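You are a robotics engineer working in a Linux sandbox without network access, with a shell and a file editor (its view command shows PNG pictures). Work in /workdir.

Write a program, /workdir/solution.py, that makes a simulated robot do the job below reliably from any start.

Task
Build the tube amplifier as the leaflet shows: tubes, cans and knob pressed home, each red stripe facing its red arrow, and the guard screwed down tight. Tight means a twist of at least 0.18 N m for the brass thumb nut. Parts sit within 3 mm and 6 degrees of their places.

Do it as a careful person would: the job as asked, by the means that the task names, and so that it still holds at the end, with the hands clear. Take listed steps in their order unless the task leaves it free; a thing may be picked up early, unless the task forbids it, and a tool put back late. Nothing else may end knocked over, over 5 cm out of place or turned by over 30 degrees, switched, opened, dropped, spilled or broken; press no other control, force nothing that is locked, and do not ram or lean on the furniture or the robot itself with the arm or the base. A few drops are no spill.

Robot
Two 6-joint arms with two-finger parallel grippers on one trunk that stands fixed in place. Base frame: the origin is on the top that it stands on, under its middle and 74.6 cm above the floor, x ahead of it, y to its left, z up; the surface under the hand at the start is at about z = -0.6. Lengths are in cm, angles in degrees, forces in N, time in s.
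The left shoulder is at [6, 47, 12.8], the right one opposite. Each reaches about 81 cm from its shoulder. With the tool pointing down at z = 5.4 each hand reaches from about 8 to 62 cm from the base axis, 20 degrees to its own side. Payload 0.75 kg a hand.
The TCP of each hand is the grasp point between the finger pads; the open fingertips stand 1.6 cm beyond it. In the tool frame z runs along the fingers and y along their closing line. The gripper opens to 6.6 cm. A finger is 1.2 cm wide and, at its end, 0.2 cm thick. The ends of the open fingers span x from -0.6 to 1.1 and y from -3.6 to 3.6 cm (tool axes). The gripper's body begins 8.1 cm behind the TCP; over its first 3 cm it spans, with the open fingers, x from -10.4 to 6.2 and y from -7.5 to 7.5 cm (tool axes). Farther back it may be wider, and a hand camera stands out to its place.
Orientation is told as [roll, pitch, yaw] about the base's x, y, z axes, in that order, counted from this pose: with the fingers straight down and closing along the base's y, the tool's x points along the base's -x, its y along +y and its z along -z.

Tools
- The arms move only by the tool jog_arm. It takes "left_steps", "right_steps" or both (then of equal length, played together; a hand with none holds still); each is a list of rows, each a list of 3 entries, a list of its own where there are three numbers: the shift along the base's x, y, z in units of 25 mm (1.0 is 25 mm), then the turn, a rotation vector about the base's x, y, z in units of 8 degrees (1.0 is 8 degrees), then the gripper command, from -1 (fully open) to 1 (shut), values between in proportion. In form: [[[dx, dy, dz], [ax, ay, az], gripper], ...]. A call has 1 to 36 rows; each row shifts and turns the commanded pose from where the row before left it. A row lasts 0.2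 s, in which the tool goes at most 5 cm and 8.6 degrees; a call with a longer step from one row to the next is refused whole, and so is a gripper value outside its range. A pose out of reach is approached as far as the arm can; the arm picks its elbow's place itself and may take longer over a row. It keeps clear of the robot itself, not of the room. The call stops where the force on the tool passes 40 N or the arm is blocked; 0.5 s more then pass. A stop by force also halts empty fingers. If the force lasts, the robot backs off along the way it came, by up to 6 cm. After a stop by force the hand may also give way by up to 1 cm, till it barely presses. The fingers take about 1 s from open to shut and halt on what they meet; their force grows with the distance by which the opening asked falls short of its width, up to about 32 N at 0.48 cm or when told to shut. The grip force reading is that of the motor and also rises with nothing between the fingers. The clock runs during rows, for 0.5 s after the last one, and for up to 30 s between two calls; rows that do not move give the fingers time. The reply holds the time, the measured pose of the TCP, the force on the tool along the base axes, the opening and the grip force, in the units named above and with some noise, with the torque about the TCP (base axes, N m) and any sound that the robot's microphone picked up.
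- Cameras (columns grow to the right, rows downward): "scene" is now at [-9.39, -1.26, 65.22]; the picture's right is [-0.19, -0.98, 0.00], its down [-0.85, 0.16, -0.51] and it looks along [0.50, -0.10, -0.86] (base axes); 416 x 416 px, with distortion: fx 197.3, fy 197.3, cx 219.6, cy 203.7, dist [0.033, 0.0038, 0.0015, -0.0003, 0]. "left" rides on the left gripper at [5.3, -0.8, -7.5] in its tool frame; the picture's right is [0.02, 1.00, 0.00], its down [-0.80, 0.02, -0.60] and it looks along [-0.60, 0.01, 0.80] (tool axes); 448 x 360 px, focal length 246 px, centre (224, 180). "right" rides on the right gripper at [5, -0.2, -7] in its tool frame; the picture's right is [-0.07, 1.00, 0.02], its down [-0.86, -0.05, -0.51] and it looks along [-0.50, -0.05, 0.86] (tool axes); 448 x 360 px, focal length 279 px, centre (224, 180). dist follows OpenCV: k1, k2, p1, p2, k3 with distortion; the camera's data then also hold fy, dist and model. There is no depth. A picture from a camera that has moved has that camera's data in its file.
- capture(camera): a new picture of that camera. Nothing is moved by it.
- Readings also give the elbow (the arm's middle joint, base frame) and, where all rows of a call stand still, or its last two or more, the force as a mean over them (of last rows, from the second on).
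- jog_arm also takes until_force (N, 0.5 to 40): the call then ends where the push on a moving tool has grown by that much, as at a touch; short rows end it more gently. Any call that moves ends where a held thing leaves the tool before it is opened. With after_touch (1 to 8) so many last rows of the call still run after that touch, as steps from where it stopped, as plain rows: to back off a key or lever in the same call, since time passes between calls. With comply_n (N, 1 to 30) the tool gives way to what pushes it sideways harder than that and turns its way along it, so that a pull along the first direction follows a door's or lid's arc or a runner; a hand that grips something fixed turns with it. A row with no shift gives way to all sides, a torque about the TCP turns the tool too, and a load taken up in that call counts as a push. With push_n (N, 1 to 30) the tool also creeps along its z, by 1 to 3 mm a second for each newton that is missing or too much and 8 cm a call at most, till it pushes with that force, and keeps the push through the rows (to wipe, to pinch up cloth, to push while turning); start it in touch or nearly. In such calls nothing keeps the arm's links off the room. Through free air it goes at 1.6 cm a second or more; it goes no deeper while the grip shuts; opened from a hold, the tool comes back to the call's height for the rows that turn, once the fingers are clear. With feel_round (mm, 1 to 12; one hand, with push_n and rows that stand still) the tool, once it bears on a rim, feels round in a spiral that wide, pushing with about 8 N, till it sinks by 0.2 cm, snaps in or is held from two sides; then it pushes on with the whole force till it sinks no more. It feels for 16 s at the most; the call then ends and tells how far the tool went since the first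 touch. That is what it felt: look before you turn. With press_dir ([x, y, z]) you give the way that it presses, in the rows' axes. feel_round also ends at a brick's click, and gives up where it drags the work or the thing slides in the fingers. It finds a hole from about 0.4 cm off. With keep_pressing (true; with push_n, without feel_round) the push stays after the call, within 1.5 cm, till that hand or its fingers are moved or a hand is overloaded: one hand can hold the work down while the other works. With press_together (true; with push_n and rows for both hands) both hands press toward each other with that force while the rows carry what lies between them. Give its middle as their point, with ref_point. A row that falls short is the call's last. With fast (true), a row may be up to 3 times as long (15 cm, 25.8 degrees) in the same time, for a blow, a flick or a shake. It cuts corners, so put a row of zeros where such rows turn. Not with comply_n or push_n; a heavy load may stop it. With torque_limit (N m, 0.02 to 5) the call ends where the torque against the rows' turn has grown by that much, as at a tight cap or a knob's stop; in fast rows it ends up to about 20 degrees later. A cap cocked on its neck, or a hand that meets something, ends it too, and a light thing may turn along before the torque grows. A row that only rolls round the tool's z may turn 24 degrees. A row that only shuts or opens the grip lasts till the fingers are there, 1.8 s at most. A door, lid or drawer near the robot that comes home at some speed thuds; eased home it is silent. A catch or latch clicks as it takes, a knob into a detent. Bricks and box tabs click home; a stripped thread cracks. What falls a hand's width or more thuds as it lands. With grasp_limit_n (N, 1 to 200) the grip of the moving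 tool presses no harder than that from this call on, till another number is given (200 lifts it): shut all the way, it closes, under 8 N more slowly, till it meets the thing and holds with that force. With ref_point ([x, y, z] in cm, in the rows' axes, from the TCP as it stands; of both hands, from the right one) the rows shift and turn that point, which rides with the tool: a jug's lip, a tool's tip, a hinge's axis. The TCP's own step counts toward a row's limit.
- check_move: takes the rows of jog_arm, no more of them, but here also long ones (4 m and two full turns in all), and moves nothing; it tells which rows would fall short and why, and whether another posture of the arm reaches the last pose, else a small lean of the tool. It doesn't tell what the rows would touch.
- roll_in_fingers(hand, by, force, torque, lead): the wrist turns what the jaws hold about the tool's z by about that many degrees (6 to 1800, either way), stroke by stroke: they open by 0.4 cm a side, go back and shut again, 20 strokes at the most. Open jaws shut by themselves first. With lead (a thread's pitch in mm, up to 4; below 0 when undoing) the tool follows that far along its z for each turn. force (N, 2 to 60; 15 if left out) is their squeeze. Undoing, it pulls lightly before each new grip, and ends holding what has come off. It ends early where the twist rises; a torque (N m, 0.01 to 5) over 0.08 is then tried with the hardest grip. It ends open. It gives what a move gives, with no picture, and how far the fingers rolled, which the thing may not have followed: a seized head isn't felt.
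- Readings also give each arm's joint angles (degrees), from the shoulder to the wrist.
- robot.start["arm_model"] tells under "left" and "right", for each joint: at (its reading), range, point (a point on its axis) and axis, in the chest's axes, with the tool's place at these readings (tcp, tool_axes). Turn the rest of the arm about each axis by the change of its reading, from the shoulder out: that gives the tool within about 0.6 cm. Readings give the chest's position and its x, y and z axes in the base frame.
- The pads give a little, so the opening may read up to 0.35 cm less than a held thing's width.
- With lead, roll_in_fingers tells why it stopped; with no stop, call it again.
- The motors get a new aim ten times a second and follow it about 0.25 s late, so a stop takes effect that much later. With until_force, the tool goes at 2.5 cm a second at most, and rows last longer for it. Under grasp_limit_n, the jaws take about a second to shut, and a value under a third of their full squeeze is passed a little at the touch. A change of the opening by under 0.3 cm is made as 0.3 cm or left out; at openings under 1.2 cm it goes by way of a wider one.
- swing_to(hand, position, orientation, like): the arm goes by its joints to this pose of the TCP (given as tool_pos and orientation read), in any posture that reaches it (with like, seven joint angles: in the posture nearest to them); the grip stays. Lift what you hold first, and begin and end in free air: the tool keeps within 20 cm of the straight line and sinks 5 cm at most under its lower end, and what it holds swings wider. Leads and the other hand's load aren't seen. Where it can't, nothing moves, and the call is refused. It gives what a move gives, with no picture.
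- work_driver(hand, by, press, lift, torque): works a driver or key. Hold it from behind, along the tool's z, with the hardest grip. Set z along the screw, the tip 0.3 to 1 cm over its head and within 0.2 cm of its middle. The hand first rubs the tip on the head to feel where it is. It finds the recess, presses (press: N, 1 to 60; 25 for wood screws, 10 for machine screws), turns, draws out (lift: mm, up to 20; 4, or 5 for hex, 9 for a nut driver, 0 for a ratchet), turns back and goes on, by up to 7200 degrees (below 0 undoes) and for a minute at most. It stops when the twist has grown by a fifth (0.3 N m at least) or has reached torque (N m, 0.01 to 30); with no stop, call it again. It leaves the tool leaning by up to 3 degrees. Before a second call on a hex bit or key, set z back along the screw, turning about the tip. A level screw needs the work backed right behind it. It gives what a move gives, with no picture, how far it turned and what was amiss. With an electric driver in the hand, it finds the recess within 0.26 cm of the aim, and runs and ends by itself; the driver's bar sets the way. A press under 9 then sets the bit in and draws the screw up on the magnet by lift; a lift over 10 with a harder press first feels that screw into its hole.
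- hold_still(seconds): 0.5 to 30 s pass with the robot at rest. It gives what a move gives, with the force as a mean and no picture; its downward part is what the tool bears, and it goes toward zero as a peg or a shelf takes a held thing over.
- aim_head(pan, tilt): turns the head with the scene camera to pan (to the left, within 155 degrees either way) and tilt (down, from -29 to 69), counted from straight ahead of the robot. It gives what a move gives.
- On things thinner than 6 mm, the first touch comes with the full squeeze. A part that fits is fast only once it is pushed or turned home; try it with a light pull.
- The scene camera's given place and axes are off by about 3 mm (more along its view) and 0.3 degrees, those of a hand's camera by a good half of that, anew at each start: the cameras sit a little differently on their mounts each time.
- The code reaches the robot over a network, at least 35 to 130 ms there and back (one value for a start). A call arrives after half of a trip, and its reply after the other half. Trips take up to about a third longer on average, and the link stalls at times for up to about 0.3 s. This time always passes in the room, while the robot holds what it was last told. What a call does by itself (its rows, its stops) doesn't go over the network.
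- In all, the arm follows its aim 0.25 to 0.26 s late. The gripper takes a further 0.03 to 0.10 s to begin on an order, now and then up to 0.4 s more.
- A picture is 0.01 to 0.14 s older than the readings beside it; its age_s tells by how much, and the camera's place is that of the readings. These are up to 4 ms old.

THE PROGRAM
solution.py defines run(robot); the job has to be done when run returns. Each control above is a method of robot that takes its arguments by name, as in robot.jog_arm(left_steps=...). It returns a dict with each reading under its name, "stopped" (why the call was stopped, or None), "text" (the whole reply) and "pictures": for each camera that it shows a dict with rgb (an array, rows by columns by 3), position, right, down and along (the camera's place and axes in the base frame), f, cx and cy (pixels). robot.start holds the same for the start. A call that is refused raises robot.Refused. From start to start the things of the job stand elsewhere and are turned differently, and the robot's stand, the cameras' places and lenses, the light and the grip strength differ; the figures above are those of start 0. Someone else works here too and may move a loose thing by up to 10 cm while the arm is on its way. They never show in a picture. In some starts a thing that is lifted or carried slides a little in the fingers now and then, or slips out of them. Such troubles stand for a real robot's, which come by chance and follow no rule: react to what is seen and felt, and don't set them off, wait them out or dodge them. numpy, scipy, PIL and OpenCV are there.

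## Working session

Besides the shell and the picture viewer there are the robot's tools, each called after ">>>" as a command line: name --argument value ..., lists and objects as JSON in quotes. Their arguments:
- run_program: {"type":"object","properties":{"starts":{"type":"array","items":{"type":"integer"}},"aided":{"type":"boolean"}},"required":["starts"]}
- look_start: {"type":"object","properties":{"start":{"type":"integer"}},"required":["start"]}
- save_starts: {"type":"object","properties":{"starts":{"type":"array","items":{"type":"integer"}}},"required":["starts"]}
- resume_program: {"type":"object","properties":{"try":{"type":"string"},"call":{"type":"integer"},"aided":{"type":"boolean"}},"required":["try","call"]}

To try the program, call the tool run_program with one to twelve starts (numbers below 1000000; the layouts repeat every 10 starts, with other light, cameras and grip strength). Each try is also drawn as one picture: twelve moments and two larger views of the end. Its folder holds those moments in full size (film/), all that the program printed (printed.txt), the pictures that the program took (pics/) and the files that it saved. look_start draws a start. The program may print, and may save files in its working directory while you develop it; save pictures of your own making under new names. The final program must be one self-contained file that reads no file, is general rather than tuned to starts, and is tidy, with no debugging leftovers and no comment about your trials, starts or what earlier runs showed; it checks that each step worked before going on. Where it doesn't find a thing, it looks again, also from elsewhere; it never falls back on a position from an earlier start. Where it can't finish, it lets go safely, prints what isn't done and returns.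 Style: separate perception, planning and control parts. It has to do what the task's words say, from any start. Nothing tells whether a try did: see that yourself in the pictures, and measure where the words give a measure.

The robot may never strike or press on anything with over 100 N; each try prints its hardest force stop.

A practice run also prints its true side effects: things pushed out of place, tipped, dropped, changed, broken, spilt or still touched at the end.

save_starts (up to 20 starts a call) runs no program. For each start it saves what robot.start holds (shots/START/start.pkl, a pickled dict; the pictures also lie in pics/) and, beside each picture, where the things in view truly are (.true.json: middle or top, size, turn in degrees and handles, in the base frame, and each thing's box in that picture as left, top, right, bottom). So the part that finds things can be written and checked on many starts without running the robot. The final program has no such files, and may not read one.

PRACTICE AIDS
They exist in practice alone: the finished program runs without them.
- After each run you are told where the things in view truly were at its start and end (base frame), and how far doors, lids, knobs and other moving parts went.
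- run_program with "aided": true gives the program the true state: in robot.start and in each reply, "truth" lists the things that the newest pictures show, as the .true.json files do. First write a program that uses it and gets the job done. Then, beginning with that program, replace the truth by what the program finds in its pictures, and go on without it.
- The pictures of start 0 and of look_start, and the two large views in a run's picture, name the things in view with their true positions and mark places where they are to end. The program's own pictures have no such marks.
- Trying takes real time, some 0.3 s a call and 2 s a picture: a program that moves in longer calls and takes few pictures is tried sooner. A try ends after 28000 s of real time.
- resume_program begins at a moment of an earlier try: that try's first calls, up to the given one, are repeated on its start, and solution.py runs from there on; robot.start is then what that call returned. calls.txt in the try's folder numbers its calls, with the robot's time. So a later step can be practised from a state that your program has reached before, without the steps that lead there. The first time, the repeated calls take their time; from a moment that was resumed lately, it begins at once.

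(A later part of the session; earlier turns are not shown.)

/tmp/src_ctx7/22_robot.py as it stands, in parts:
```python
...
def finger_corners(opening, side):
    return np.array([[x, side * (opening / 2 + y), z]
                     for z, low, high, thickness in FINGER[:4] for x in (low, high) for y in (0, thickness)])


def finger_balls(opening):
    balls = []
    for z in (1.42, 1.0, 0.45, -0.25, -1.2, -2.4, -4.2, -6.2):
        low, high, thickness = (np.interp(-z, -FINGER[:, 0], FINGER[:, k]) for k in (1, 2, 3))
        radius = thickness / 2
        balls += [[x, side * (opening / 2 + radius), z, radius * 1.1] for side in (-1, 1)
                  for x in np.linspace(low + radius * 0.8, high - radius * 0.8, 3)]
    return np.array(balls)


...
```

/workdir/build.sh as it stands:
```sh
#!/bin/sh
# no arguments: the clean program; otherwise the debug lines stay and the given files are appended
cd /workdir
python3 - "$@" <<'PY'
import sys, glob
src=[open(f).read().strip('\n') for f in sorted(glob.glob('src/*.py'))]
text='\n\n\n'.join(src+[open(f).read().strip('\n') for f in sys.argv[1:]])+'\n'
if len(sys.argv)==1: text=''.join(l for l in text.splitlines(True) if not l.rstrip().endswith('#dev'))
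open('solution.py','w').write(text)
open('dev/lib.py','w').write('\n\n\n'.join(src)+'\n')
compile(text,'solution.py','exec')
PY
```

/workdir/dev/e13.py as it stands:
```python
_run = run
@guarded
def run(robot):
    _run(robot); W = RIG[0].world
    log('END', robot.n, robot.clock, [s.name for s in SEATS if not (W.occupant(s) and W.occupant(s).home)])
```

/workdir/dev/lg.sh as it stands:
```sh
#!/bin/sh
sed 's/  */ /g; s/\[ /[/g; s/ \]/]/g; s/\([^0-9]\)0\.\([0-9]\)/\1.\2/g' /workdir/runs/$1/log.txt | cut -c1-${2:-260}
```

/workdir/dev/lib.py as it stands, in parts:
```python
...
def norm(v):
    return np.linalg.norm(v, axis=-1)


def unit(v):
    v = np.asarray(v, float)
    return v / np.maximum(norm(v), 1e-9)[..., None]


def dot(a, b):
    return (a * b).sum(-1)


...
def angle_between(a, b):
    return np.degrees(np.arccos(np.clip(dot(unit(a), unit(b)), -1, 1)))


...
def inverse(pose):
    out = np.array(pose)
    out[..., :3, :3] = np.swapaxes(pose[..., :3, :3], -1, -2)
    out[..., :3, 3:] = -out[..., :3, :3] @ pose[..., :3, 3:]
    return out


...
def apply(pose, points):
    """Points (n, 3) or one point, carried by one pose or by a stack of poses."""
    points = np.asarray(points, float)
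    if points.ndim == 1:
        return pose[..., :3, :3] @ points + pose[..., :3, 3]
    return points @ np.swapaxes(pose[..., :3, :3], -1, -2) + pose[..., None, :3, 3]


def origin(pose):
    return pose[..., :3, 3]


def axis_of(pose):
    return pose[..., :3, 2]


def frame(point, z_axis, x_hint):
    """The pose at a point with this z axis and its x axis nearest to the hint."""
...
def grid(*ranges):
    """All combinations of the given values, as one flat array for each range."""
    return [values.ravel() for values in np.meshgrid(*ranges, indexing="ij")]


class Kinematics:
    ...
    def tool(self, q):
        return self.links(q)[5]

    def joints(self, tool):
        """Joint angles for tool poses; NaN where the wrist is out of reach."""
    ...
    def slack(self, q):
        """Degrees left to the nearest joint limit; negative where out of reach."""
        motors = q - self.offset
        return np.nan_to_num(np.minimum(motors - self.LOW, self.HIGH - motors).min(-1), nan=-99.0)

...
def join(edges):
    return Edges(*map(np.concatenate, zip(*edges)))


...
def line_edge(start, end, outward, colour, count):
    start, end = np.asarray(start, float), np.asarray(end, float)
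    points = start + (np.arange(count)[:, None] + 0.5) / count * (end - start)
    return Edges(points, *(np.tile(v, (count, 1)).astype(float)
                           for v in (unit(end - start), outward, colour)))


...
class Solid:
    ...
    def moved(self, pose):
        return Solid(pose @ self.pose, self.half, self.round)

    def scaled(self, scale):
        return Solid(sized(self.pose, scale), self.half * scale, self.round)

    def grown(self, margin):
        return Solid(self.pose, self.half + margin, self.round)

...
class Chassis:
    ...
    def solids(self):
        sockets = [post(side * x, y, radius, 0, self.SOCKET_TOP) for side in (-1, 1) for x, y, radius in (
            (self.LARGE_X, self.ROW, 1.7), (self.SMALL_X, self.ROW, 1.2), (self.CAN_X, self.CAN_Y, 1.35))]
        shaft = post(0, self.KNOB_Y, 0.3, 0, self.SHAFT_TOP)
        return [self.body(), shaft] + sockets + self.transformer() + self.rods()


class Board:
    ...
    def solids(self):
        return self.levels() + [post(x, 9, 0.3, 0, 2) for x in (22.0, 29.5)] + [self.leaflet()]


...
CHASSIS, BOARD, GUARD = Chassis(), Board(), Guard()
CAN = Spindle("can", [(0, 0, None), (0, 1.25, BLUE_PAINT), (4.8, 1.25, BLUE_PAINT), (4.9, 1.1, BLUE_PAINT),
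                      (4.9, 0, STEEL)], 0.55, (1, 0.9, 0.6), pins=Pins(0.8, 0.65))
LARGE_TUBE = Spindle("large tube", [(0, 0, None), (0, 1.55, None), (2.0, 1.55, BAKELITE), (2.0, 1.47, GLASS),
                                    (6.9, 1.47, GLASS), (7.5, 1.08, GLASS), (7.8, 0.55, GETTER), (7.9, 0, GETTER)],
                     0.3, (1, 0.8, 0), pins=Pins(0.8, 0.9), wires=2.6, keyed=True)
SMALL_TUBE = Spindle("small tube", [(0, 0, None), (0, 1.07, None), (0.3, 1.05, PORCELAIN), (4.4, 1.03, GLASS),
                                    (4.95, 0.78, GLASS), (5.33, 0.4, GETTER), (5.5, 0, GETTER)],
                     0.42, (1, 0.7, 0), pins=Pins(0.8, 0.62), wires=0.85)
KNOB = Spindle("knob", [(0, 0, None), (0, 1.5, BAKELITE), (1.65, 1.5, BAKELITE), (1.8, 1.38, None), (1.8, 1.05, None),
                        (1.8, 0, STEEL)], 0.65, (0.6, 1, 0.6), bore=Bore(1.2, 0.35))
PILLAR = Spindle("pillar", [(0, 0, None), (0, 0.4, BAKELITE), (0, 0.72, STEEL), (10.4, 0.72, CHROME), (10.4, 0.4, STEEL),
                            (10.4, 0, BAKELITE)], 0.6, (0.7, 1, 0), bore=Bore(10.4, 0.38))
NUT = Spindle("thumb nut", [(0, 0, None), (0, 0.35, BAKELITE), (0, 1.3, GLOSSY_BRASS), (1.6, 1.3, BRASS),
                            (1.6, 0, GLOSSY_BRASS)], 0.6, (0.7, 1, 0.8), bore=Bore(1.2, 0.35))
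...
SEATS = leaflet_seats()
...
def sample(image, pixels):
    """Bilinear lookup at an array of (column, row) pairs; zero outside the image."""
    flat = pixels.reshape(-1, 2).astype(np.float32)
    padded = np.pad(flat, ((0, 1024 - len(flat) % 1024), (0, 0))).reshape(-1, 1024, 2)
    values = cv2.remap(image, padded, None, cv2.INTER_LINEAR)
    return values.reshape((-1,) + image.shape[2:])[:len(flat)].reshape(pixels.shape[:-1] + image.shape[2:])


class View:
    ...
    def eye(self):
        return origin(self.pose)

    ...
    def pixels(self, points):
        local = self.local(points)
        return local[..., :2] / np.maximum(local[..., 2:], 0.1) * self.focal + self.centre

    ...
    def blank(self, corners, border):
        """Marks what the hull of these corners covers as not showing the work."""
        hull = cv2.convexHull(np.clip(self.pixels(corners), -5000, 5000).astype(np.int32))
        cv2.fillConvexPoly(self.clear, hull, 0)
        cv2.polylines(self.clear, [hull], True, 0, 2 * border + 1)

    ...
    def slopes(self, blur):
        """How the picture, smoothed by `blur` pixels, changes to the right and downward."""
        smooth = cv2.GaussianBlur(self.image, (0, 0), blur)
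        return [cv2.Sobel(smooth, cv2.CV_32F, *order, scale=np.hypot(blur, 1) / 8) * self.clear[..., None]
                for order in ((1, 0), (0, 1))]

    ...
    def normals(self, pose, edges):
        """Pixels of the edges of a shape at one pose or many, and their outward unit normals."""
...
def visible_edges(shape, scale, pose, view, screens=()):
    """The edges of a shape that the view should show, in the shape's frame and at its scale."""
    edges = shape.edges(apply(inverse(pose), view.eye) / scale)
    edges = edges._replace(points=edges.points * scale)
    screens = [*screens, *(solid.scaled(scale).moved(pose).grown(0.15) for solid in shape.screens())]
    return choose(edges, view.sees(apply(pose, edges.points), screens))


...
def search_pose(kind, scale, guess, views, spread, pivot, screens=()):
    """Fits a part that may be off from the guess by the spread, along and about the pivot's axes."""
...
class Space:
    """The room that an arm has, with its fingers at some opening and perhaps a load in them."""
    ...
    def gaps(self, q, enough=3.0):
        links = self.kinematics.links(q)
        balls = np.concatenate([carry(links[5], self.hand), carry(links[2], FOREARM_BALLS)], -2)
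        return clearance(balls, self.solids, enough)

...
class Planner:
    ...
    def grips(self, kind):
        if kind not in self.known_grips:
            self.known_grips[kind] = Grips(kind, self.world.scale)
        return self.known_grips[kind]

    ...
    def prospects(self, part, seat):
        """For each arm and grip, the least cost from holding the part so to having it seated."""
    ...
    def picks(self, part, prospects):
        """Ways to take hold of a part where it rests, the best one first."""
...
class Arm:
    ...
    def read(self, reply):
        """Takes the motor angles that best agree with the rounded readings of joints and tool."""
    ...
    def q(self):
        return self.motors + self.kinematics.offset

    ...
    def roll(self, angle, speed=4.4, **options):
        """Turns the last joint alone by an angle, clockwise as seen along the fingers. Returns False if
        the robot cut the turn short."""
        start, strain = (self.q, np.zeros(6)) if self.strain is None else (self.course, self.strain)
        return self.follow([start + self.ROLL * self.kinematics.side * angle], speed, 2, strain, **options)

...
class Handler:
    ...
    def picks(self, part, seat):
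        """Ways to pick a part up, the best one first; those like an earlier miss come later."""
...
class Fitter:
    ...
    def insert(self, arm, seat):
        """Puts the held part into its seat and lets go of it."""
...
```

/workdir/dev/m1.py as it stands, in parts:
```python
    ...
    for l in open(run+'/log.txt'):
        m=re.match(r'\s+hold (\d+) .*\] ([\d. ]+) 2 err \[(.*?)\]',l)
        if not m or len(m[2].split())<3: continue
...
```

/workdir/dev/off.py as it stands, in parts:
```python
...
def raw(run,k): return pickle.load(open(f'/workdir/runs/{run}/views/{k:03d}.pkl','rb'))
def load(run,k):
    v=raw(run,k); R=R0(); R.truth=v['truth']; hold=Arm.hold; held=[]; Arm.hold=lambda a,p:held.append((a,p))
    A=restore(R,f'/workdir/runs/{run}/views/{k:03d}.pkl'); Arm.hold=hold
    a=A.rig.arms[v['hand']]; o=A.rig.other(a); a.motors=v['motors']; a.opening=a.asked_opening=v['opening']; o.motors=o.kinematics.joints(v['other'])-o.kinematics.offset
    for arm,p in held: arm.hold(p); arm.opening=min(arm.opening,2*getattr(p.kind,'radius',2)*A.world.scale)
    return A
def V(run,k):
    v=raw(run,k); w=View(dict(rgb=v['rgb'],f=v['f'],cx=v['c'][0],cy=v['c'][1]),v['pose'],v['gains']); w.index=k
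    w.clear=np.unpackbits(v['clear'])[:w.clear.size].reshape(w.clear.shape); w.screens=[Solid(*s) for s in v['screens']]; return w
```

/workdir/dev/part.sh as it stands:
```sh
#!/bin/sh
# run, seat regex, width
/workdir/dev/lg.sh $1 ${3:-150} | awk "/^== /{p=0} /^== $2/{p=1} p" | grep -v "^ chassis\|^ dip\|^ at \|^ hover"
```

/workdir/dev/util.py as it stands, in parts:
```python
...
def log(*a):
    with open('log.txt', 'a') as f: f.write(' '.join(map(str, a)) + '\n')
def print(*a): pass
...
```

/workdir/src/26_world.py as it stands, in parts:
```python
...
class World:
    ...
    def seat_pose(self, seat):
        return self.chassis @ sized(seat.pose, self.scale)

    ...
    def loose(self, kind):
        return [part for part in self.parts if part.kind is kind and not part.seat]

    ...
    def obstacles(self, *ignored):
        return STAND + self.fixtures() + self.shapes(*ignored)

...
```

View /tmp/m.png

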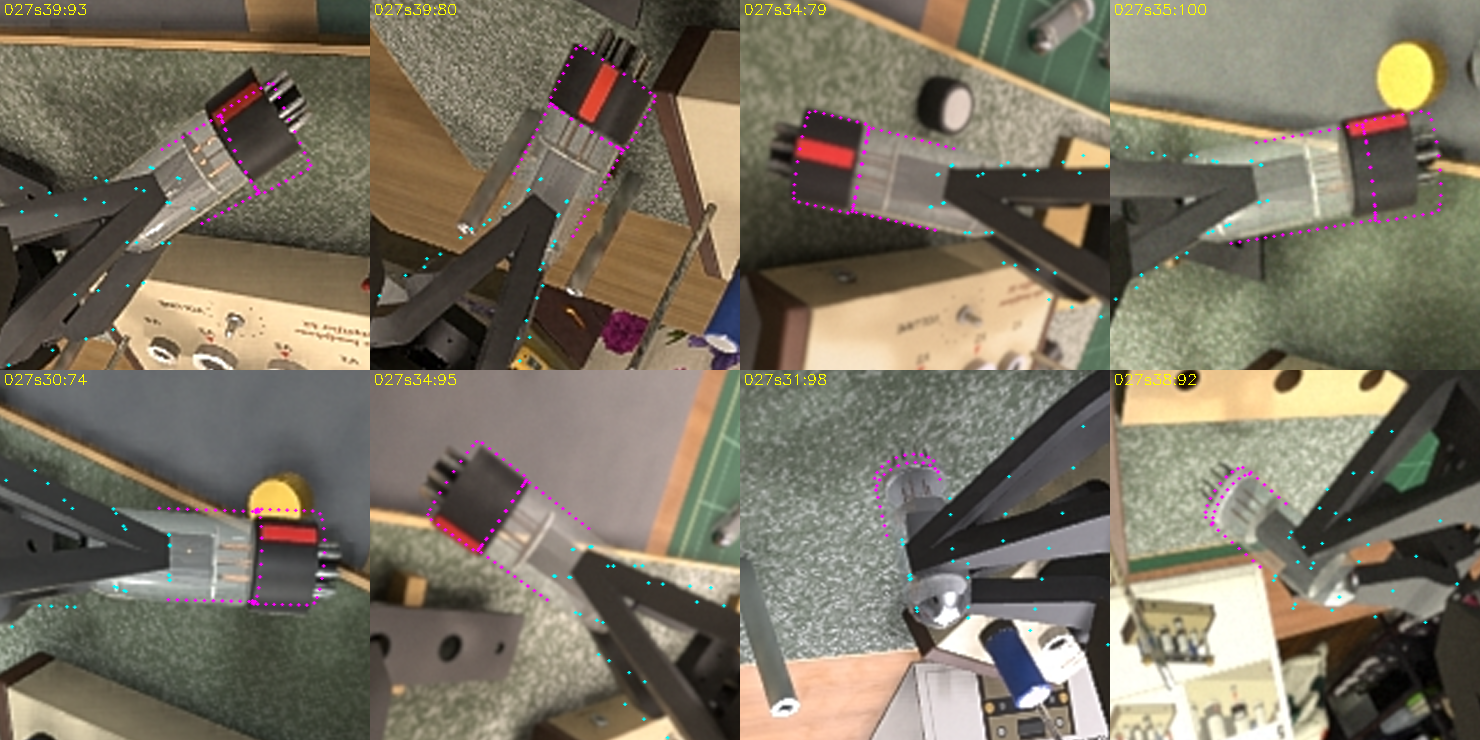

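```bash
cd /workdir && dev/lg.sh 027_start34 140 | grep -A14 "hold 79" | tail -11; echo; echo 31:; dev/part.sh 027_start31 "small tube V1" 140 | head -26; echo 36:; dev/part.sh 027_start36 "large tube V3" 170 | grep -v "stripe\|hold" | tail -24;  echo 38:; dev/part.sh 027_start38 "guard" 150 | head -6; dev/part.sh 027_start38 "thumb" 250 | head -9
```

```text
 chassis [-.02 .02 0. -.02 -.01 .01] .95 37 C[40.2, 12.2] -85.0 W[40.3 12. 4.9] -84.9
 hover T[-.8 .1 .9] t10 y-14
 dip 0:86/0 i -4 [-3. 8. 24.]
 rim [-1.14 .23 -.21] T[-1.3 .1 .9] t12 y-14
 hover T[-.5 .2 1.] t10 y-15
 dip i None [5. -5. -3.]
 felt True [-.27 .47 -.19] T[-.5 .2 1.] t10 y-15
 dip 4:82/25 4:81/25 4:81/25 4:81/23 4:81/23 4:85/22 4:85/22 4:85/21 4:85/21 4:85/21 4:84/21 4:84/20 4:85/19 4:86/19 i 2 [16. 3. 5.]
 pushed [-.15 .53 -1.04] T[-.2 .2 .2] t4 y-16
 released T[0. .1 .1] t0 y-14
 confirm .44 [-.1 .01 .1] 0

31:
== small tube V1 565 1018.8 58
 confirm .67 [-.02 -.01 0.] 1
 pick 5.4 left 90@[-.3,.0,3.5] 4.1 [12.7 31.87 .37]
 take: off [-.02 .01 .01 .25 .14 -.77] 1.05
 shut 1.94 30.9
 seating cost inf
 pass 5.7 90@[.3,-.0,1.0] [26.31 -13.15 11.9]
 hold 98 [-2.25 -.01 -.26 2.49 -.23 179.94] .0 .05 .15 2 err [-0. 0. 0. -1.6] [.1 0. -.3 150.9]
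 take: off [.04 -.01 .01 -.09 .02 .25] .04
 shut 3.45 31.1
SETBACK 598 64 the fingers did not shut on the small tube ['bring', 'pass_on', 'grasp']
 seating cost inf
 pass 12.6 9@[.0,.0,3.5] [25.93 -10.31 7.46]
 hold 102 [-2.5 0. .49 -2.12 -.25 179.79] .03 .02 .35 2 err [.2 -.1 -.2 -50.6] [-.2 -.1 .3 1.]
 # 613 check 30 right hand would fall short: row 21, 22, 23, 24, 25, 26, 27, 28, 29, 30 (row 21: the arm would meet the other arm; short by 
 # 614 check 30 right hand would fall short: row 23, 24, 25, 26, 27, 28, 29, 30 (row 23: joint 5 at its end (1 is at the shoulder); short by
 # 616 jog_arm 1124.6 right hand out of reach, approached as far as the arm can: row 1 (row 1: joint 5 at its end (1 is at the shoulder); sh
 # 617 check 22 right hand would fall short: row 12, 13, 14, 15, 16, 17, 18, 19, 20, 21, 22 (row 12: joint 5 at its end (1 is at the shoulde
 # 618 jog_arm 1127.9 right hand out of reach, approached as far as the arm can: row 12 (row 12: joint 5 at its end (1 is at the shoulder); 
 # 619 check 12 right hand would fall short: row 1, 2, 3, 4, 5, 6, 7, 8, 9, 10, 11, 12 (row 1: joint 5 at its end (1 is at the shoulder); sh
 # 620 jog_arm 1129.0 right hand out of reach, approached as far as the arm can: row 1 (row 1: joint 5 at its end (1 is at the shoulder); sh
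SETBACK 620 66 the right arm was held up on its way ['bring', 'pass_on', 'approach', 'reach', 'travel']
 set down [20.26 0. 1.54]
 confirm .79 [.3 .04 .28] 2
 pick 3.0 right 90@[-.3,.0,1.0] 4.1 [20.55 .46 1.49]
 take: off [-.01 -.02 -0. .02 .07 -.04] 1.09
36:
 shut 2.64 31.8
 seating cost inf
 pass 8.3 90@[.7,-.2,5.8] [28.2 4.42 12.24]
 take: off [0. .09 -0. .01 -.03 -.08] .0
SETBACK 535 68 the fingers did not get round the large tube ['bring', 'pass_on', 'grasp']
SETBACK 540 68 there is no room to set the large tube down ['empty_hands']
 seating cost inf
 pass 8.3 90@[.7,-.2,5.8] [28.2 4.42 12.24]
 take: off [-.05 .05 -.02 -.11 -.03 .31] .0
 shut 2.14 32.6
SETBACK 559 71 the fingers did not shut on the large tube ['bring', 'pass_on', 'grasp']
SETBACK 564 71 there is no room to set the large tube down ['empty_hands']
 seating cost inf
 pass 8.3 90@[.7,-.2,5.8] [28.2 4.42 12.24]
 take: off [-.07 .13 -.02 -.1 -.02 .23] .0
 shut 2.23 32.4
 # 583 jog_arm 1100.2 stopped in row 6 (left hand): the force on the tool passed its limit at 40 N (the readings are from after the stop) (hand on the other arm); the com
SETBACK 583 74 the left arm could not go straight to its goal ['bring', 'pass_on', 'let_go', 'back_off', 'glide']
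 set down [15.1 .72 1.08]
 # 585 jog_arm 1101.7 stopped in row 4 (left hand): the force on the tool passed its limit at 42 N (the readings are from after the stop) (hand on the other arm); the com
 # 587 jog_arm 1103.2 stopped in row 4 (left hand): the force on the tool passed its limit at 42 N (the readings are from after the stop) (hand on the other arm); the com
 # 589 jog_arm 1104.9 stopped in row 4 (right hand): the force on the tool passed its limit at 48 N (the readings are from after the stop) (hand on the other arm); the co
END 589 1104.9 ['large tube V3', 'small tube V1', 'small tube V4', 'knob', 'pillar by V1', 'pillar by V4', 'guard', 'thumb nut by V1', 'thumb nut by V4']
rss 379 cpu 88
38:
== guard 896 1518.8 96
 confirm .73 [0. .02 .02] 0
 pick 3.3 right 0@[4.0,.0,.3] 5.9 [28.5 -23.99 1.93]
 take: off [-.02 -0. -.01 .01 .18 -0.] .61
SETBACK 914 99 the fingers did not get round the guard ['bring', 'pick_up', 'grasp']
 confirm .89 [.15 -.04 -.03] 0
== thumb nut by V1 989 1667.8 108
 confirm .0 [.01 -.39 -0.] 1
 search [(np.float64(1.2), [40.8, -34.9, .6]), (np.float64(.45), [40.8, -34.9, 2.2]), (np.float64(.05), [36.8, -41.8, -.1])]
 confirm 1.15 [-.02 -.11 -.06] 3
SETBACK 1015 112 no hand can get at the thumb nut ['bring', 'pick_up']
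 confirm 1.11 [-0. .07 .05] 6
SETBACK 1028 114 no hand can get at the thumb nut ['bring', 'pick_up']
 confirm 1.16 [.04 -.06 .02] 5
SETBACK 1041 116 no hand can get at the thumb nut ['bring', 'pick_up']
```

```bash
cd /workdir && dev/lg.sh 027_start34 170 | grep -A5 "hold 79" | tail -2; grep "# 583" runs/027_start36/log.txt; dev/lg.sh 027_start38 | grep -A6 "^== guard" | tail -3; dev/lg.sh 027_start30 150 | grep -A9 "^SETBACK 1617"; cat > dev/m3.py <<'E'
exec(open('/workdir/dev/off.py').read())
import glob
k=len(glob.glob('/workdir/runs/027_start38/views/*'))-1
A=load('027_start38',k); W=A.world
for p in W.loose(NUT):
    P=A.handler.picks(p,SEATS[10]); pr=A.handler.planner.prospects(p,SEATS[10])
    print(origin(p.pose),len(P),[c.min() for c in pr.values()])
print(origin(W.seat_pose(SEATS[10])),origin(W.seat_pose(SEATS[11])))
g=A.handler.planner.grips(NUT)
for arm in A.rig.arms.values():
    T=W.seat_pose(SEATS[10])@g.poses; q=arm.kinematics.joints(T); ok=(arm.kinematics.slack(q)>4)&np.isfinite(g.seating)
    print(arm.hand,ok.sum(),ok.any() and Space(arm.kinematics,W.obstacles(p),g.widths.max()+.8).gaps(q[ok],.7).max())
for p in W.parts: print(p.kind.name,origin(p.pose),angle_between(axis_of(p.pose),Z).round(1),p.home,end='; ')
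E
python3 dev/m3.py; cat src/26_world.py | grep -v "^$"; cat src/35_calibration.py | grep -v "^$"
```

```text
 chassis [-.02 .02 0. -.02 -.01 .01] .95 37 C[40.2, 12.2] -85.0 W[40.3 12. 4.9] -84.9
 hover T[-.8 .1 .9] t10 y-14
   # 583 jog_arm 1100.2 stopped in row 6 (left hand): the force on the tool passed its limit at 40 N (the readings are from after the stop) (hand on the other arm); the commanded pose is now the measured one
 take: off [-.02 -0. -.01 .01 .18 -0.] .61
 at [-.02 -.06 -.74 .47 -.52 .08]
SETBACK 914 99 the fingers did not get round the guard ['bring', 'pick_up', 'grasp']
SETBACK 1617 168 the thumb nut by V4 is not in its seat ['secure', 'screw_down', 'rests_well']
 chassis [.16 .13 -0. 0. 0. -.04] .26 50 C[39.9, -11.8] 106.0 W[40.8 -12.1 5.3] 101.6
SETBACK 1650 168 the chassis was not found again ['check_chassis', 'find_chassis_again']
 chassis [-.03 -.07 0. 0. -0. -.02] .09 47 C[39.9, -11.8] 106.0 W[40.8 -12.1 5.4] 101.6
SETBACK 1683 168 the chassis was not found again ['check_chassis', 'find_chassis_again']
 chassis [.14 .11 -.01 -0. -0. -.08] .17 52 C[39.9, -11.8] 106.0 W[40.8 -12.1 5.4] 101.6
SETBACK 1716 168 the chassis was not found again ['check_chassis', 'find_chassis_again']
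 chassis [.15 .02 .01 -0. -0. 0.] .26 42 C[39.9, -11.8] 106.0 W[40.8 -12.1 5.4] 101.6
SETBACK 1738 168 the chassis was not found again ['check_chassis', 'find_chassis_again']
 chassis [.09 .06 -0. 0. 0. .02] .17 47 C[39.9, -11.8] 106.0 W[40.8 -12.1 5.4] 101.6
[ 40.29 -18.52   0.59] 0 [np.float64(inf), np.float64(inf)]
[ 40.84 -34.86   0.64] 0 [np.float64(inf), np.float64(inf)]
[45.89 -4.23 16.01] [41.05 16.1  16.01]
left 12 -0.10189598740874536
right 47 -0.055149669843520294
pillar [45.94 -4.22  5.37] 0.3 True; thumb nut [ 40.29 -18.52   0.59] 2.7 False; knob [48.78  7.39  5.75] 0.0 True; guard [43.5   5.86 16.51] 178.7 True; pillar [40.98 16.09 15.52] 179.5 True; large tube [42.84  8.57  6.28] 0.0 True; can [39.99 -3.28  6.32] 1.0 True; can [36.16 12.5   6.4 ] 1.1 True; large tube [44.08  3.28  6.28] 0.0 True; small tube [45.08 -0.85  6.28] 0.0 True; small tube [41.84 12.73  6.28] 0.0 True; thumb nut [ 40.84 -34.86   0.64] 0.4 False; # ======================================================================================
# Models: what is known of the work
# ======================================================================================
# how far a part's foot is beside and above its place, and by how much the part leans
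Misfit = namedtuple("Misfit", "aside above lean")
@dataclass(eq=False)
class Part:
    kind: object
    pose: np.ndarray
    seat: Seat = None           # where it has been put in
    snapped: bool = False       # it has been heard to snap in there
    home: bool = False          # it has been made sure to be home there
    oriented: bool = False      # its x axis is known to point at its stripe
    @property
    def yields(self):
        """Whether a finger may brush it without harm."""
        return not self.seat and (self.kind.squat or self.kind is GUARD or abs(self.pose[2, 2]) < 0.6)
@dataclass
class World:
    scale: float
    chassis: np.ndarray
    board: np.ndarray
    parts: list = field(default_factory=list)
    def placed(self, solids, pose):
        return [solid.scaled(self.scale).moved(pose) for solid in solids]
    def shape_of(self, part):
        return self.placed(part.kind.solids(), part.pose)
    def balls_of(self, part):
        return self.scale * part.kind.balls()
    def seat_pose(self, seat):
        return self.chassis @ sized(seat.pose, self.scale)
    def move_chassis(self, pose):
        for part in self.parts:
            if part.seat:
                part.pose = pose @ inverse(self.chassis) @ part.pose
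        self.chassis = pose
    def misfit(self, part, seat):
        """How a part sits in a seat, however it is turned there."""
        poses = inverse(self.seat_pose(seat)) @ part.pose @ sized(part.kind.symmetries(), self.scale)
        feet = self.scale * part.kind.leads() * [1, 1, 0]
        offsets, leans = apply(poses, feet) - feet, angle_between(axis_of(poses), Z)
        best = np.argmin(norm(offsets).max(1) + leans / 30)
        return Misfit(norm(offsets[best, :, :2]).max(), offsets[best, :, 2].max(), leans[best])
    def has_entered(self, part, seat):
        aside, above, lean = self.misfit(part, seat)
        return aside < 0.85 and above < min(seat.entry - 0.2, 1.0) and lean < 20
    def occupant(self, seat):
        return next((part for part in self.parts if part.seat is seat), None)
    def loose(self, kind):
        return [part for part in self.parts if part.kind is kind and not part.seat]
    def shapes(self, *ignored):
        return [solid for part in self.parts if part not in ignored for solid in self.shape_of(part)]
    def fixtures(self):
        return self.placed(BOARD.solids(), self.board) + self.placed(CHASSIS.solids(), self.chassis)
    def obstacles(self, *ignored):
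        return STAND + self.fixtures() + self.shapes(*ignored)
    def screens(self, *ignored):
        """What may hide a part from a camera."""
        return (self.placed([CHASSIS.body(), *CHASSIS.screens()], self.chassis)
                + self.placed(BOARD.screens(), self.board) + self.shapes(*ignored))
    def clutter(self, points, ways):
        """How ill things at these points stand out when seen from along the ways: 0 against the
        felt, more against the table, and 1 against anything else."""
        behind = points - ways * (points[..., 2:] - origin(self.board)[2]) / np.maximum(ways[..., 2:], 0.01)
        felt = self.placed(BOARD.levels(), self.board)[1].distance(behind) < 0.1
        busy = (np.abs(behind[:, 0] - 31) > 25) | (np.abs(behind[:, 1]) > 45)
        for solid in self.screens():
            busy |= solid.grown(1.5).hides(behind, points - 4 * ways)
        return np.where(busy, 1.0, np.where(felt, 0.0, 0.25))
    def rack_holes(self):
        return apply(self.board, self.scale * (BOARD.RACK + np.array(BOARD.HOLES) * [1, 1, 0]))
    def ground(self, points):
        """The height of the table, board, rack or chassis under each point."""
        heights = np.full(points.shape[:-1], -np.inf)
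        for level in self.placed(BOARD.levels()[:3], self.board) + self.placed([CHASSIS.body()], self.chassis):
            inside = (np.abs((points - origin(level.pose)) @ level.pose[:3, :2]) < level.half[:2]).all(-1)
            heights = np.where(inside, origin(level.pose)[2] + level.half[2], heights)
        return heights
# ======================================================================================
# Perception: calibration of arms and hand cameras on the board and the chassis
# ======================================================================================
# seen: a shape at nominal size in the camera's frame;
# target: 0 for the board, then one number for each place at which the chassis has stood
Sighting = namedtuple("Sighting", "hand motors seen information target")
class Calibration:
    """Finds joint offsets, camera mounts, the tilt of the arms' feet, the kit's scale and its poses together."""
    # how far an arm may be off: joint offsets, then shift and turn of its foot and of its camera
    ARM_SPREAD = np.r_[[0.7, 0.7, 0.7, 3, 3, 3], [0.15, 0.15, 0.15, 0.35, 0.35, 0.01], [0.2] * 6]
    ENCODER_NOISE = 0.035
    def __init__(self, arms, world):
        self.arms, self.world = arms, world
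        self.first_scale = world.scale
        self.guesses = [world.board, world.chassis]
        self.sightings = []
        self.state = np.zeros(2 * len(self.ARM_SPREAD) + 2 + 3 * len(self.guesses))
    def adopt(self, state):
        """Sets the arms and the world to this state; returns the targets' poses in it."""
        for arm, values in zip(self.arms.values(), state[:36].reshape(2, -1)):
            arm.kinematics.offset, foot, mount = np.split(self.ARM_SPREAD * values, 3)
            arm.kinematics.foot = shift_by(arm.kinematics.shoulder) @ twist(foot)
            arm.mount = arm.given_mount @ twist(mount)
        self.world.scale = self.first_scale * (1 + 0.04 * state[36])
        x, y, yaw = state[38:].reshape(-1, 3).T
        poses = np.array(self.guesses) @ shift(2 * x, 2 * y) @ turn("z", 4 * yaw)
        poses[:, 2, 3] = self.guesses[0][2, 3] + state[37]
        poses[1:, 2, 3] += CHASSIS.HEIGHT * self.world.scale
        self.world.board = poses[0]
        self.world.move_chassis(poses[-1])
        return poses
    def add_place(self, chassis):
        """Notes that the chassis has been moved to about this pose."""
        self.guesses.append(chassis)
        self.state = np.r_[self.state, 0, 0, 0]
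        self.adopt(self.state)
    def add(self, arm, motors, view, shape, fit):
        seen = inverse(view.pose) @ fit.pose
        seen[:3, 3] /= self.world.scale
        wobble = arm.kinematics.jacobian(motors, origin(fit.pose)) * self.ENCODER_NOISE
        back = fit.pose[:3, :3].T
        wobble = np.vstack([back @ np.radians(wobble[:3]), back @ wobble[3:]])
        covariance = (np.linalg.inv(fit.information + 1e-3 * np.eye(6)) + wobble @ wobble.T
                      + np.diag(np.square([0.01, 0.01, 0.02, 0.05, 0.05, 0.02])))
        target = 0 if shape is BOARD else len(self.guesses) - 1
        self.sightings.append(Sighting(arm.hand, motors, seen, np.linalg.inv(covariance), target))
    def solve(self):
        roots = np.array([np.linalg.cholesky(s.information).T for s in self.sightings])
        motors = np.array([s.motors for s in self.sightings])
        hands = np.array([s.hand for s in self.sightings])
        def residuals(state):
            poses = self.adopt(state)
            seen = np.array([s.seen for s in self.sightings])
            seen[:, :3, 3] *= self.world.scale
            for hand, arm in self.arms.items():
                own = hands == hand
                seen[own] = arm.camera(motors[own] + arm.kinematics.offset) @ seen[own]
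            errors = untwist(inverse(poses[[s.target for s in self.sightings]]) @ seen)
            return np.concatenate([(roots @ errors[..., None]).ravel(), state])
        self.state = least_squares(residuals, self.state, loss="soft_l1", f_scale=2.5, max_nfev=10).x
        self.misfit = residuals(self.state)[:-len(self.state)].reshape(-1, 6)
```

```bash
cd /workdir && sed -n 28,140p src/20_shapes.py | grep -v "^$" | head -62; sed -n 33,100p src/24_kit.py | grep -v "^$" | cut -c1-160; grep -h "#.*torque" runs/027_start30/log.txt | head -1
```

```text
        return self.chances[tuple(np.moveaxis(np.clip(rgb[..., :3], 0, 255).astype(int) // 4, -1, 0))]
def join(edges):
    return Edges(*map(np.concatenate, zip(*edges)))
def choose(edges, keep):
    return Edges(*(values[keep] for values in edges))
def line_edge(start, end, outward, colour, count):
    start, end = np.asarray(start, float), np.asarray(end, float)
    points = start + (np.arange(count)[:, None] + 0.5) / count * (end - start)
    return Edges(points, *(np.tile(v, (count, 1)).astype(float)
                           for v in (unit(end - start), outward, colour)))
def circle_edge(centre, radius, colour, count):
    outward = turn("z", np.arange(count) * 360.0 / count)[:, :3, 0]
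    return Edges(centre + radius * outward, np.cross(Z, outward), outward,
                 np.tile(colour, (count, 1)))
def facing(edges, eye):
    """Cosine between each edge's outward direction and the way to the eye."""
    return dot(unit(eye - edges.points), edges.outward)
def hole_edges(centre, radius, depth, colour, count, eye):
    """The outline of what shows through an upright hole whose top rim is at `centre`."""
    rims = [np.asarray(centre, float), np.asarray(centre, float) - depth * Z]
    edges = []
    for rim, other in (rims, rims[::-1]):
        edge = circle_edge(rim, radius, colour, count)
        rays = eye - edge.points
        crossing = edge.points + rays * ((other[2] - rim[2]) / rays[:, 2:])
        edges.append(choose(edge, norm(crossing - other) < radius))
    return join(edges)
@dataclass
class Solid:
    """A box, or a cylinder about its z axis, given by its middle and its half sizes."""
    pose: np.ndarray
    half: np.ndarray
    round: bool = False
    def moved(self, pose):
        return Solid(pose @ self.pose, self.half, self.round)
    def scaled(self, scale):
        return Solid(sized(self.pose, scale), self.half * scale, self.round)
    def grown(self, margin):
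        return Solid(self.pose, self.half + margin, self.round)
    def distance(self, points):
        local = np.abs((points - origin(self.pose)) @ self.pose[:3, :3])
        x, y, z = np.moveaxis(local, -1, 0)
        beyond = ([np.hypot(x, y) - self.half[0]] if self.round
                  else [x - self.half[0], y - self.half[1]]) + [z - self.half[2]]
        outside = np.sqrt(sum(np.maximum(d, 0) ** 2 for d in beyond))
        return outside + np.minimum(np.maximum.reduce(beyond), 0)
    def hides(self, points, eye):
        """Which of the points cannot be seen from the eye."""
        starts = (points - origin(self.pose)) @ self.pose[:3, :3]
        rays = (eye - points) @ self.pose[:3, :3]
        rays[np.abs(rays) < 1e-9] = 1e-9
        near, far = np.sort([(-self.half - starts) / rays, (self.half - starts) / rays], axis=0)
        if self.round:
            square = dot(rays[:, :2], rays[:, :2])
            middle = -dot(starts[:, :2], rays[:, :2]) / square
            spread = middle ** 2 - (dot(starts[:, :2], starts[:, :2]) - self.half[0] ** 2) / square
            chord = np.sign(spread) * np.sqrt(np.abs(spread))
            near[:, 0], far[:, 0] = middle - chord, middle + chord
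        return np.minimum(far.min(1), 1) > np.maximum(near.max(1), 0)
def box(low, high):
    low, high = np.asarray(low, float), np.asarray(high, float)
    return Solid(shift_by((low + high) / 2), (high - low) / 2)
class Chassis:
    """The origin is the middle of the top plate; x runs from V1 to V4, y from knob to transformer."""
    HEIGHT = 5.03
    ROW = -0.5
    SOCKET_TOP, SOCKET_SEAT = 0.93, 0.85
    ROD_X, ROD_TOP, ROD_RADIUS = 10.8, 12.0, 0.3
    LARGE_X, SMALL_X = 2.8, 7.2
    CAN_X, CAN_Y = 8.5, 5.2
    KNOB_Y, KNOB_SEAT, SHAFT_TOP = -6.0, 0.3, 1.4
    GREY_SPOTS = patch(np.linspace(-3, 3, 7), [4.5, 5.2, 6.0], 6.3, ())
    PATCHES = np.concatenate([
        patch(np.linspace(-10.5, 10.5, 8), [-7.5, -4.5], 0, (215, 205, 170)),
        patch([-10.6, -6.0, 6.0, 10.6], [2.2, 7.6], 0, (215, 205, 170)),
        patch([-2.7, -0.9, 0.9, 2.7], [3.5, 5.2, 6.9], 5.5, (70, 70, 70)),
        patch([-CAN_X, CAN_X], [CAN_Y], 0.7, (70, 70, 70)),
        patch([-12.5, 12.5], np.linspace(-7.5, 7.5, 5), 0, (85, 60, 45)),
        patch(np.linspace(-10, 10, 6), [-12, 12], -2.5, FELT_RGB)])
    def edges(self, eye):
        edges = []
        for side in (-1, 1):
            edges.append(line_edge([side * 11.47, -8, -0.1], [side * 11.47, 8, -0.1], side * X, -BRIGHT, 24))
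            rim = line_edge([-11, side * 8.49, -0.12], [11, side * 8.49, -0.12], side * Y, -BRIGHT, 32)
            edges.append(choose(rim, facing(rim, eye) < -0.02))
            for x, outer, inner in ((self.LARGE_X, 1.69, 0.99), (self.SMALL_X, 1.19, 0.69)):
                edges.append(circle_edge([side * x, self.ROW, self.SOCKET_TOP], outer, [0, 0, -1, 0], 20))
                edges.append(hole_edges([side * x, self.ROW, 0.86], inner, 0.09, BRIGHT, 20, eye))
            for height, sense in ((0.9, -1), (0.0, 1)):
                ring = circle_edge([side * self.CAN_X, self.CAN_Y, height], 1.33, BRIGHT, 28)
                edges.append(choose(ring, sense * facing(ring, eye) > 0))
            x, green = side * self.LARGE_X, [0, 1, 0, 0]
            edges += [line_edge([x + lean * 0.06, -2.36, 0], [x + lean * 0.28, -2.96, 0], [lean, 0.4, 0], green, 3)
                      for lean in (-1, 1)]
            edges.append(line_edge([x - 0.2, -3.1, 0], [x + 0.2, -3.1, 0], -Y, green, 3))
        return join(edges)
    def body(self):
        return box([-12.9, -8.7, -self.HEIGHT], [12.9, 8.7, 0])
    def transformer(self):
        return [box([-3.7, 2.7, 0], [3.7, 7.7, 5.9]), box([-4.1, 4.0, 0], [4.1, 6.4, 6.4])]
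    def rods(self):
        return [post(side * self.ROD_X, self.ROW, self.ROD_RADIUS, 0, self.ROD_TOP) for side in (-1, 1)]
    def screens(self):
        return self.transformer() + self.rods()
    def solids(self):
        sockets = [post(side * x, y, radius, 0, self.SOCKET_TOP) for side in (-1, 1) for x, y, radius in (
            (self.LARGE_X, self.ROW, 1.7), (self.SMALL_X, self.ROW, 1.2), (self.CAN_X, self.CAN_Y, 1.35))]
        shaft = post(0, self.KNOB_Y, 0.3, 0, self.SHAFT_TOP)
        return [self.body(), shaft] + sockets + self.transformer() + self.rods()
class Board:
    """The origin is the middle of the felt; x runs from the rack to the guard's sleepers."""
    THICKNESS = 1.0
    RACK = np.array([-28.0, -6.5, 1.5])
    # x and y from the rack's middle, radius
    HOLES = ((-7, 4.5, 1.0), (0, 4.5, 1.0), (7, 4.5, 0.75), (-7, -4.5, 0.7), (0, -4.5, 0.7), (7, -4.5, 0.75))
    PATCHES = np.concatenate([
        patch(RACK[0] + np.linspace(-9.5, 9.5, 6), RACK[1] + np.array([-6.5, -2, 2, 6.5]), RACK[2], (225, 195, 130)),
        patch(RACK[0] + np.linspace(-9.5, 9.5, 6), [4, 12], 0, FELT_RGB),
        patch([-15.5], [-14, -10, -6, -2], 0, FELT_RGB),
        patch([20, 26, 32, 39], [-5, 5, 14.5], 0, FELT_RGB),
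   # 1161 jog_arm 2134.9 stopped in row 30 (right hand): the torque grew by the amount asked; the commanded pose is now the measured one
```

```bash
cd /workdir && python3 - <<'E'
import sys; sys.path.insert(0,'/workdir/dev'); from ed import *
sub('src/22_robot.py', "def finger_balls(opening):", '''class Fingers:
    """The outline of a hand's fingers, in the tool frame."""

    # at the tip and further back: z, least and greatest x at the pad, the same at the back, thickness
    SECTIONS = np.array([[1.6, -0.2, 1.0, -0.2, 1.0, 0.25], [-3.5, -2.25, 2.45, -2.25, 2.45, 2.2]])
    DARK = np.array([-0.3, -0.3, -0.3, -0.6])

    def __init__(self, opening):
        self.opening = opening

    def edges(self, eye):
        edges = []
        for side in (-1, 1):
            tip, root = ((np.array([[low, 0, z], [high, 0, z], [back_high, thickness, z], [back_low, thickness, z]])
                          + self.opening / 2 * Y) * [1, side, 1]
                         for z, low, high, back_low, back_high, thickness in self.SECTIONS)
            faces = side * unit(np.cross(root - tip, np.roll(tip, -1, 0) - tip))
            shown = dot(eye - tip, faces) > 0
            edges += [line_edge(tip[k], root[k], faces[k] + faces[k - 1], self.DARK, 14)
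                      for k in range(4) if shown[k] != shown[k - 1]]
            edges.append(line_edge(*(tip[:2] if side * (eye - tip[0])[1] < 0 or eye[2] > tip[0, 2] else tip[2:]), Z, self.DARK, 8))
        return join(edges)

    def screens(self):
        return []


def finger_balls(opening):''')
E
./build.sh dev/util.py dev/e13.py; cat > dev/m4.py <<'E'
exec(open('/workdir/dev/off.py').read())
import re,glob
K={x.name:x for x in (CAN,LARGE_TUBE,SMALL_TUBE,PILLAR,KNOB,NUT,GUARD)}
def cases(pattern='027_*'):
    for run in sorted(glob.glob('/workdir/runs/'+pattern)):
        r=os.path.basename(run)
        for l in open(run+'/log.txt'):
            m=re.match(r'\s+hold (\d+) .*\] ([\d. ]+) 2 err \[(.*?)\]',l)
            if not m: continue
            err=np.array(m[3].split(),float)
            if not abs(err[3])<20: continue
            k=int(m[1]); v=raw(r,k+1); name,pose=[(p[0],p[1]) for p in v['parts'] if p[3]][0]
            yield r,k,v,K[name],pose
def crop(w,centre,size,marks,text,N=300):
    c=w.pixels(centre); z=N/(np.mean(w.focal)*size/norm(centre-w.eye))
    M=np.array([[z,0,N/2-z*c[0]],[0,z,N/2-z*c[1]]]); im=cv2.warpAffine(w.rgb,M,(N,N),flags=cv2.INTER_CUBIC)
    for P,col in marks:
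        for q in w.pixels(P)@M[:,:2].T+M[:,2]: cv2.circle(im,tuple((q*16).astype(int).tolist()),15,col,-1,cv2.LINE_AA,4)
    cv2.putText(im,text,(3,14),0,.45,(255,255,0),1); return im
def sheet(ims,n=5):
    ims=ims+[ims[0]*0]*(-len(ims)%n); cv2.imwrite('/tmp/m.png',np.vstack([np.hstack(ims[k:k+n]) for k in range(0,len(ims),n)])[...,::-1])
if sys.argv[0].endswith('m4.py'):
    ims=[];S=[]
    for i,(r,k,v,kind,pose) in enumerate(cases()):
        w=V(r,k); w.screens=[]; w.clear[:]=255 if w.clear.max()>1 else 1
        u=raw(r,k)
        for s in (-1,1): w.blank(apply(u['tool'],finger_corners(u['opening'],s)),5)
        F=Fingers(v['opening']); tool=v['tool']; body=[s.scaled(v['scale']).moved(pose).grown(-.15) for s in kind.solids()[:1]]
        fit=search_pose(F,1,tool,[w],[.3,.3,.03,.3,.3,.7],inverse(tool)@frame(origin(tool),origin(tool)-w.eye,w.pose[:3,0]),body)
        S.append([*((origin(fit.pose-tool))@tool[:3,:3]),fit.support,fit.count])
        if i%11==0: ims.append(crop(w,origin(tool),11,[(apply(fit.pose,visible_edges(F,1,fit.pose,w,body).points),(0,255,255))],f'{r[-2:]}:{k} {fit.support:.2f}'))
    print(len(S),np.percentile(S,[5,25,50,75,95],axis=0)); sheet(ims[:15])
E
python3 dev/m4.py
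```

```text
136 [[-0.57 -0.28 -0.4   0.08 45.  ]
 [-0.2  -0.09 -0.1   0.14 51.  ]
 [ 0.13 -0.01  0.03  0.19 55.  ]
 [ 0.31  0.07  0.16  0.27 59.  ]
 [ 0.71  0.41  0.46  0.36 64.  ]]
```

View /tmp/m.png

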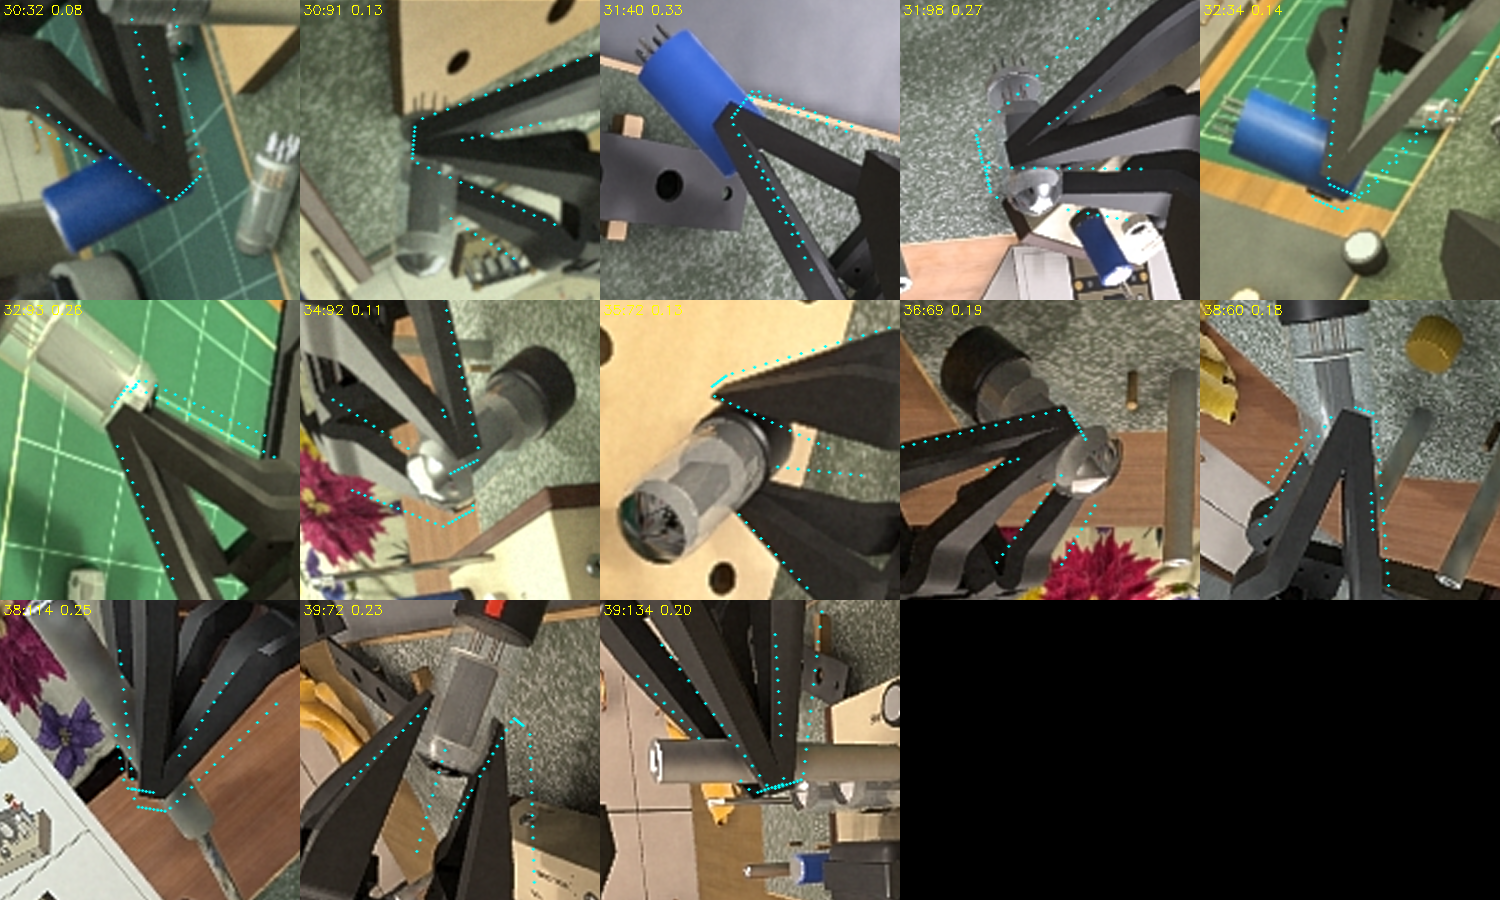

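```bash
cd /workdir && cat > dev/m5.py <<'E'
exec(open('/workdir/dev/m4.py').read())
C=[]
for r,k,v,kind,pose in cases():
    w=V(r,k); u=raw(r,k); w.screens=[]; w.clear[:]=1
    for s in (-1,1): w.blank(apply(u['tool'],finger_corners(u['opening'],s)),5)
    if norm(w.eye-origin(v['tool']))>24: continue
    sl=[(s@Fingers.DARK).astype(np.float32) for s in w.slopes(1.0)]; w.image=None
    C.append((r,k,w,v['tool'],v['opening'],[s.scaled(v['scale']).moved(pose).grown(-.2) for s in kind.solids()[:1]],sl))
g=np.column_stack(grid(*[np.arange(-.6,.61,.06)]*2))
def score(p,keep=False):
    Fingers.SECTIONS=np.array([p[:6],[-3.0,*p[6:11]]]); T=0; out=[]
    for r,k,w,tool,op,body,sl in C:
        e=visible_edges(Fingers(op+p[11]),1,tool,w,body); px,n=w.normals(tool,e); f=np.mean(w.focal)/norm(origin(tool)-w.eye)
        P=px+f*g[:,None]; a,b=(sample(s,P) for s in sl)
        sc=np.tanh((a*n[:,0]+b*n[:,1]-np.abs(b*n[:,0]-a*n[:,1]))/8).sum(1)-3*(norm(g)/.4)**2; j=sc.argmax(); T+=sc[j]
        if keep: out.append((sc[j]/len(px),g[j],apply(tool,e.points)+w.pose[:3,:2]@g[j]))
    return out if keep else T/len(C)
p=np.array([1.5,-.15,.85,-.15,.85,.25,-1.9,1.9,-1.9,1.9,2.0,.1]); best=score(p)
for st in (.2,.2,.1,.1,.05,.05):
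    D=list(np.eye(12))+[np.eye(12)[a]+np.eye(12)[b] for a,b in ((1,3),(2,4),(6,8),(7,9))]+[np.eye(12)[[1,2,3,4,6,7,8,9]].sum(0)]
    for d in D:
        for sg in (1,-1):
            while (s:=score(p+sg*st*d))>best: p,best=p+sg*st*d,s
    print(p,round(best,1),flush=True)
out=score(p,True); print(len(out),np.percentile([[o[0],norm(o[1])] for o in out],[5,25,50,75,95],axis=0).T)
sheet([crop(c[2],origin(c[3]),11,[(o[2],(0,255,255))],f'{c[0][-2:]}:{c[1]} {o[0]:.2f} {norm(o[1]):.2f}') for c,o in list(zip(C,out))[::len(C)//10][:10]])
E
timeout 570 python3 dev/m5.py
```

```text
[ 0.7   0.45  0.85 -0.55  0.45 -0.15 -2.5   1.9  -1.9   1.3   1.6   0.9 ] 18.8
[ 0.7   0.25  0.85 -0.55  0.45 -0.15 -2.7   1.9  -1.9   1.3   1.6   0.9 ] 19.0
[ 0.7   0.25  0.95 -0.55  0.55 -0.15 -2.6   1.9  -2.    1.4   1.6   0.9 ] 19.2
[ 0.6   0.25  0.95 -0.55  0.55 -0.15 -2.5   1.9  -2.    1.3   1.5   1.  ] 19.4
[ 0.55  0.25  1.   -0.55  0.6  -0.15 -2.55  1.95 -1.95  1.4   1.45  1.  ] 19.5
[ 0.5   0.25  1.   -0.55  0.6  -0.15 -2.5   1.95 -1.95  1.2   1.45  1.  ] 19.6
121 [[0.09 0.22 0.34 0.46 0.62]
 [0.06 0.13 0.19 0.3  0.46]]
```

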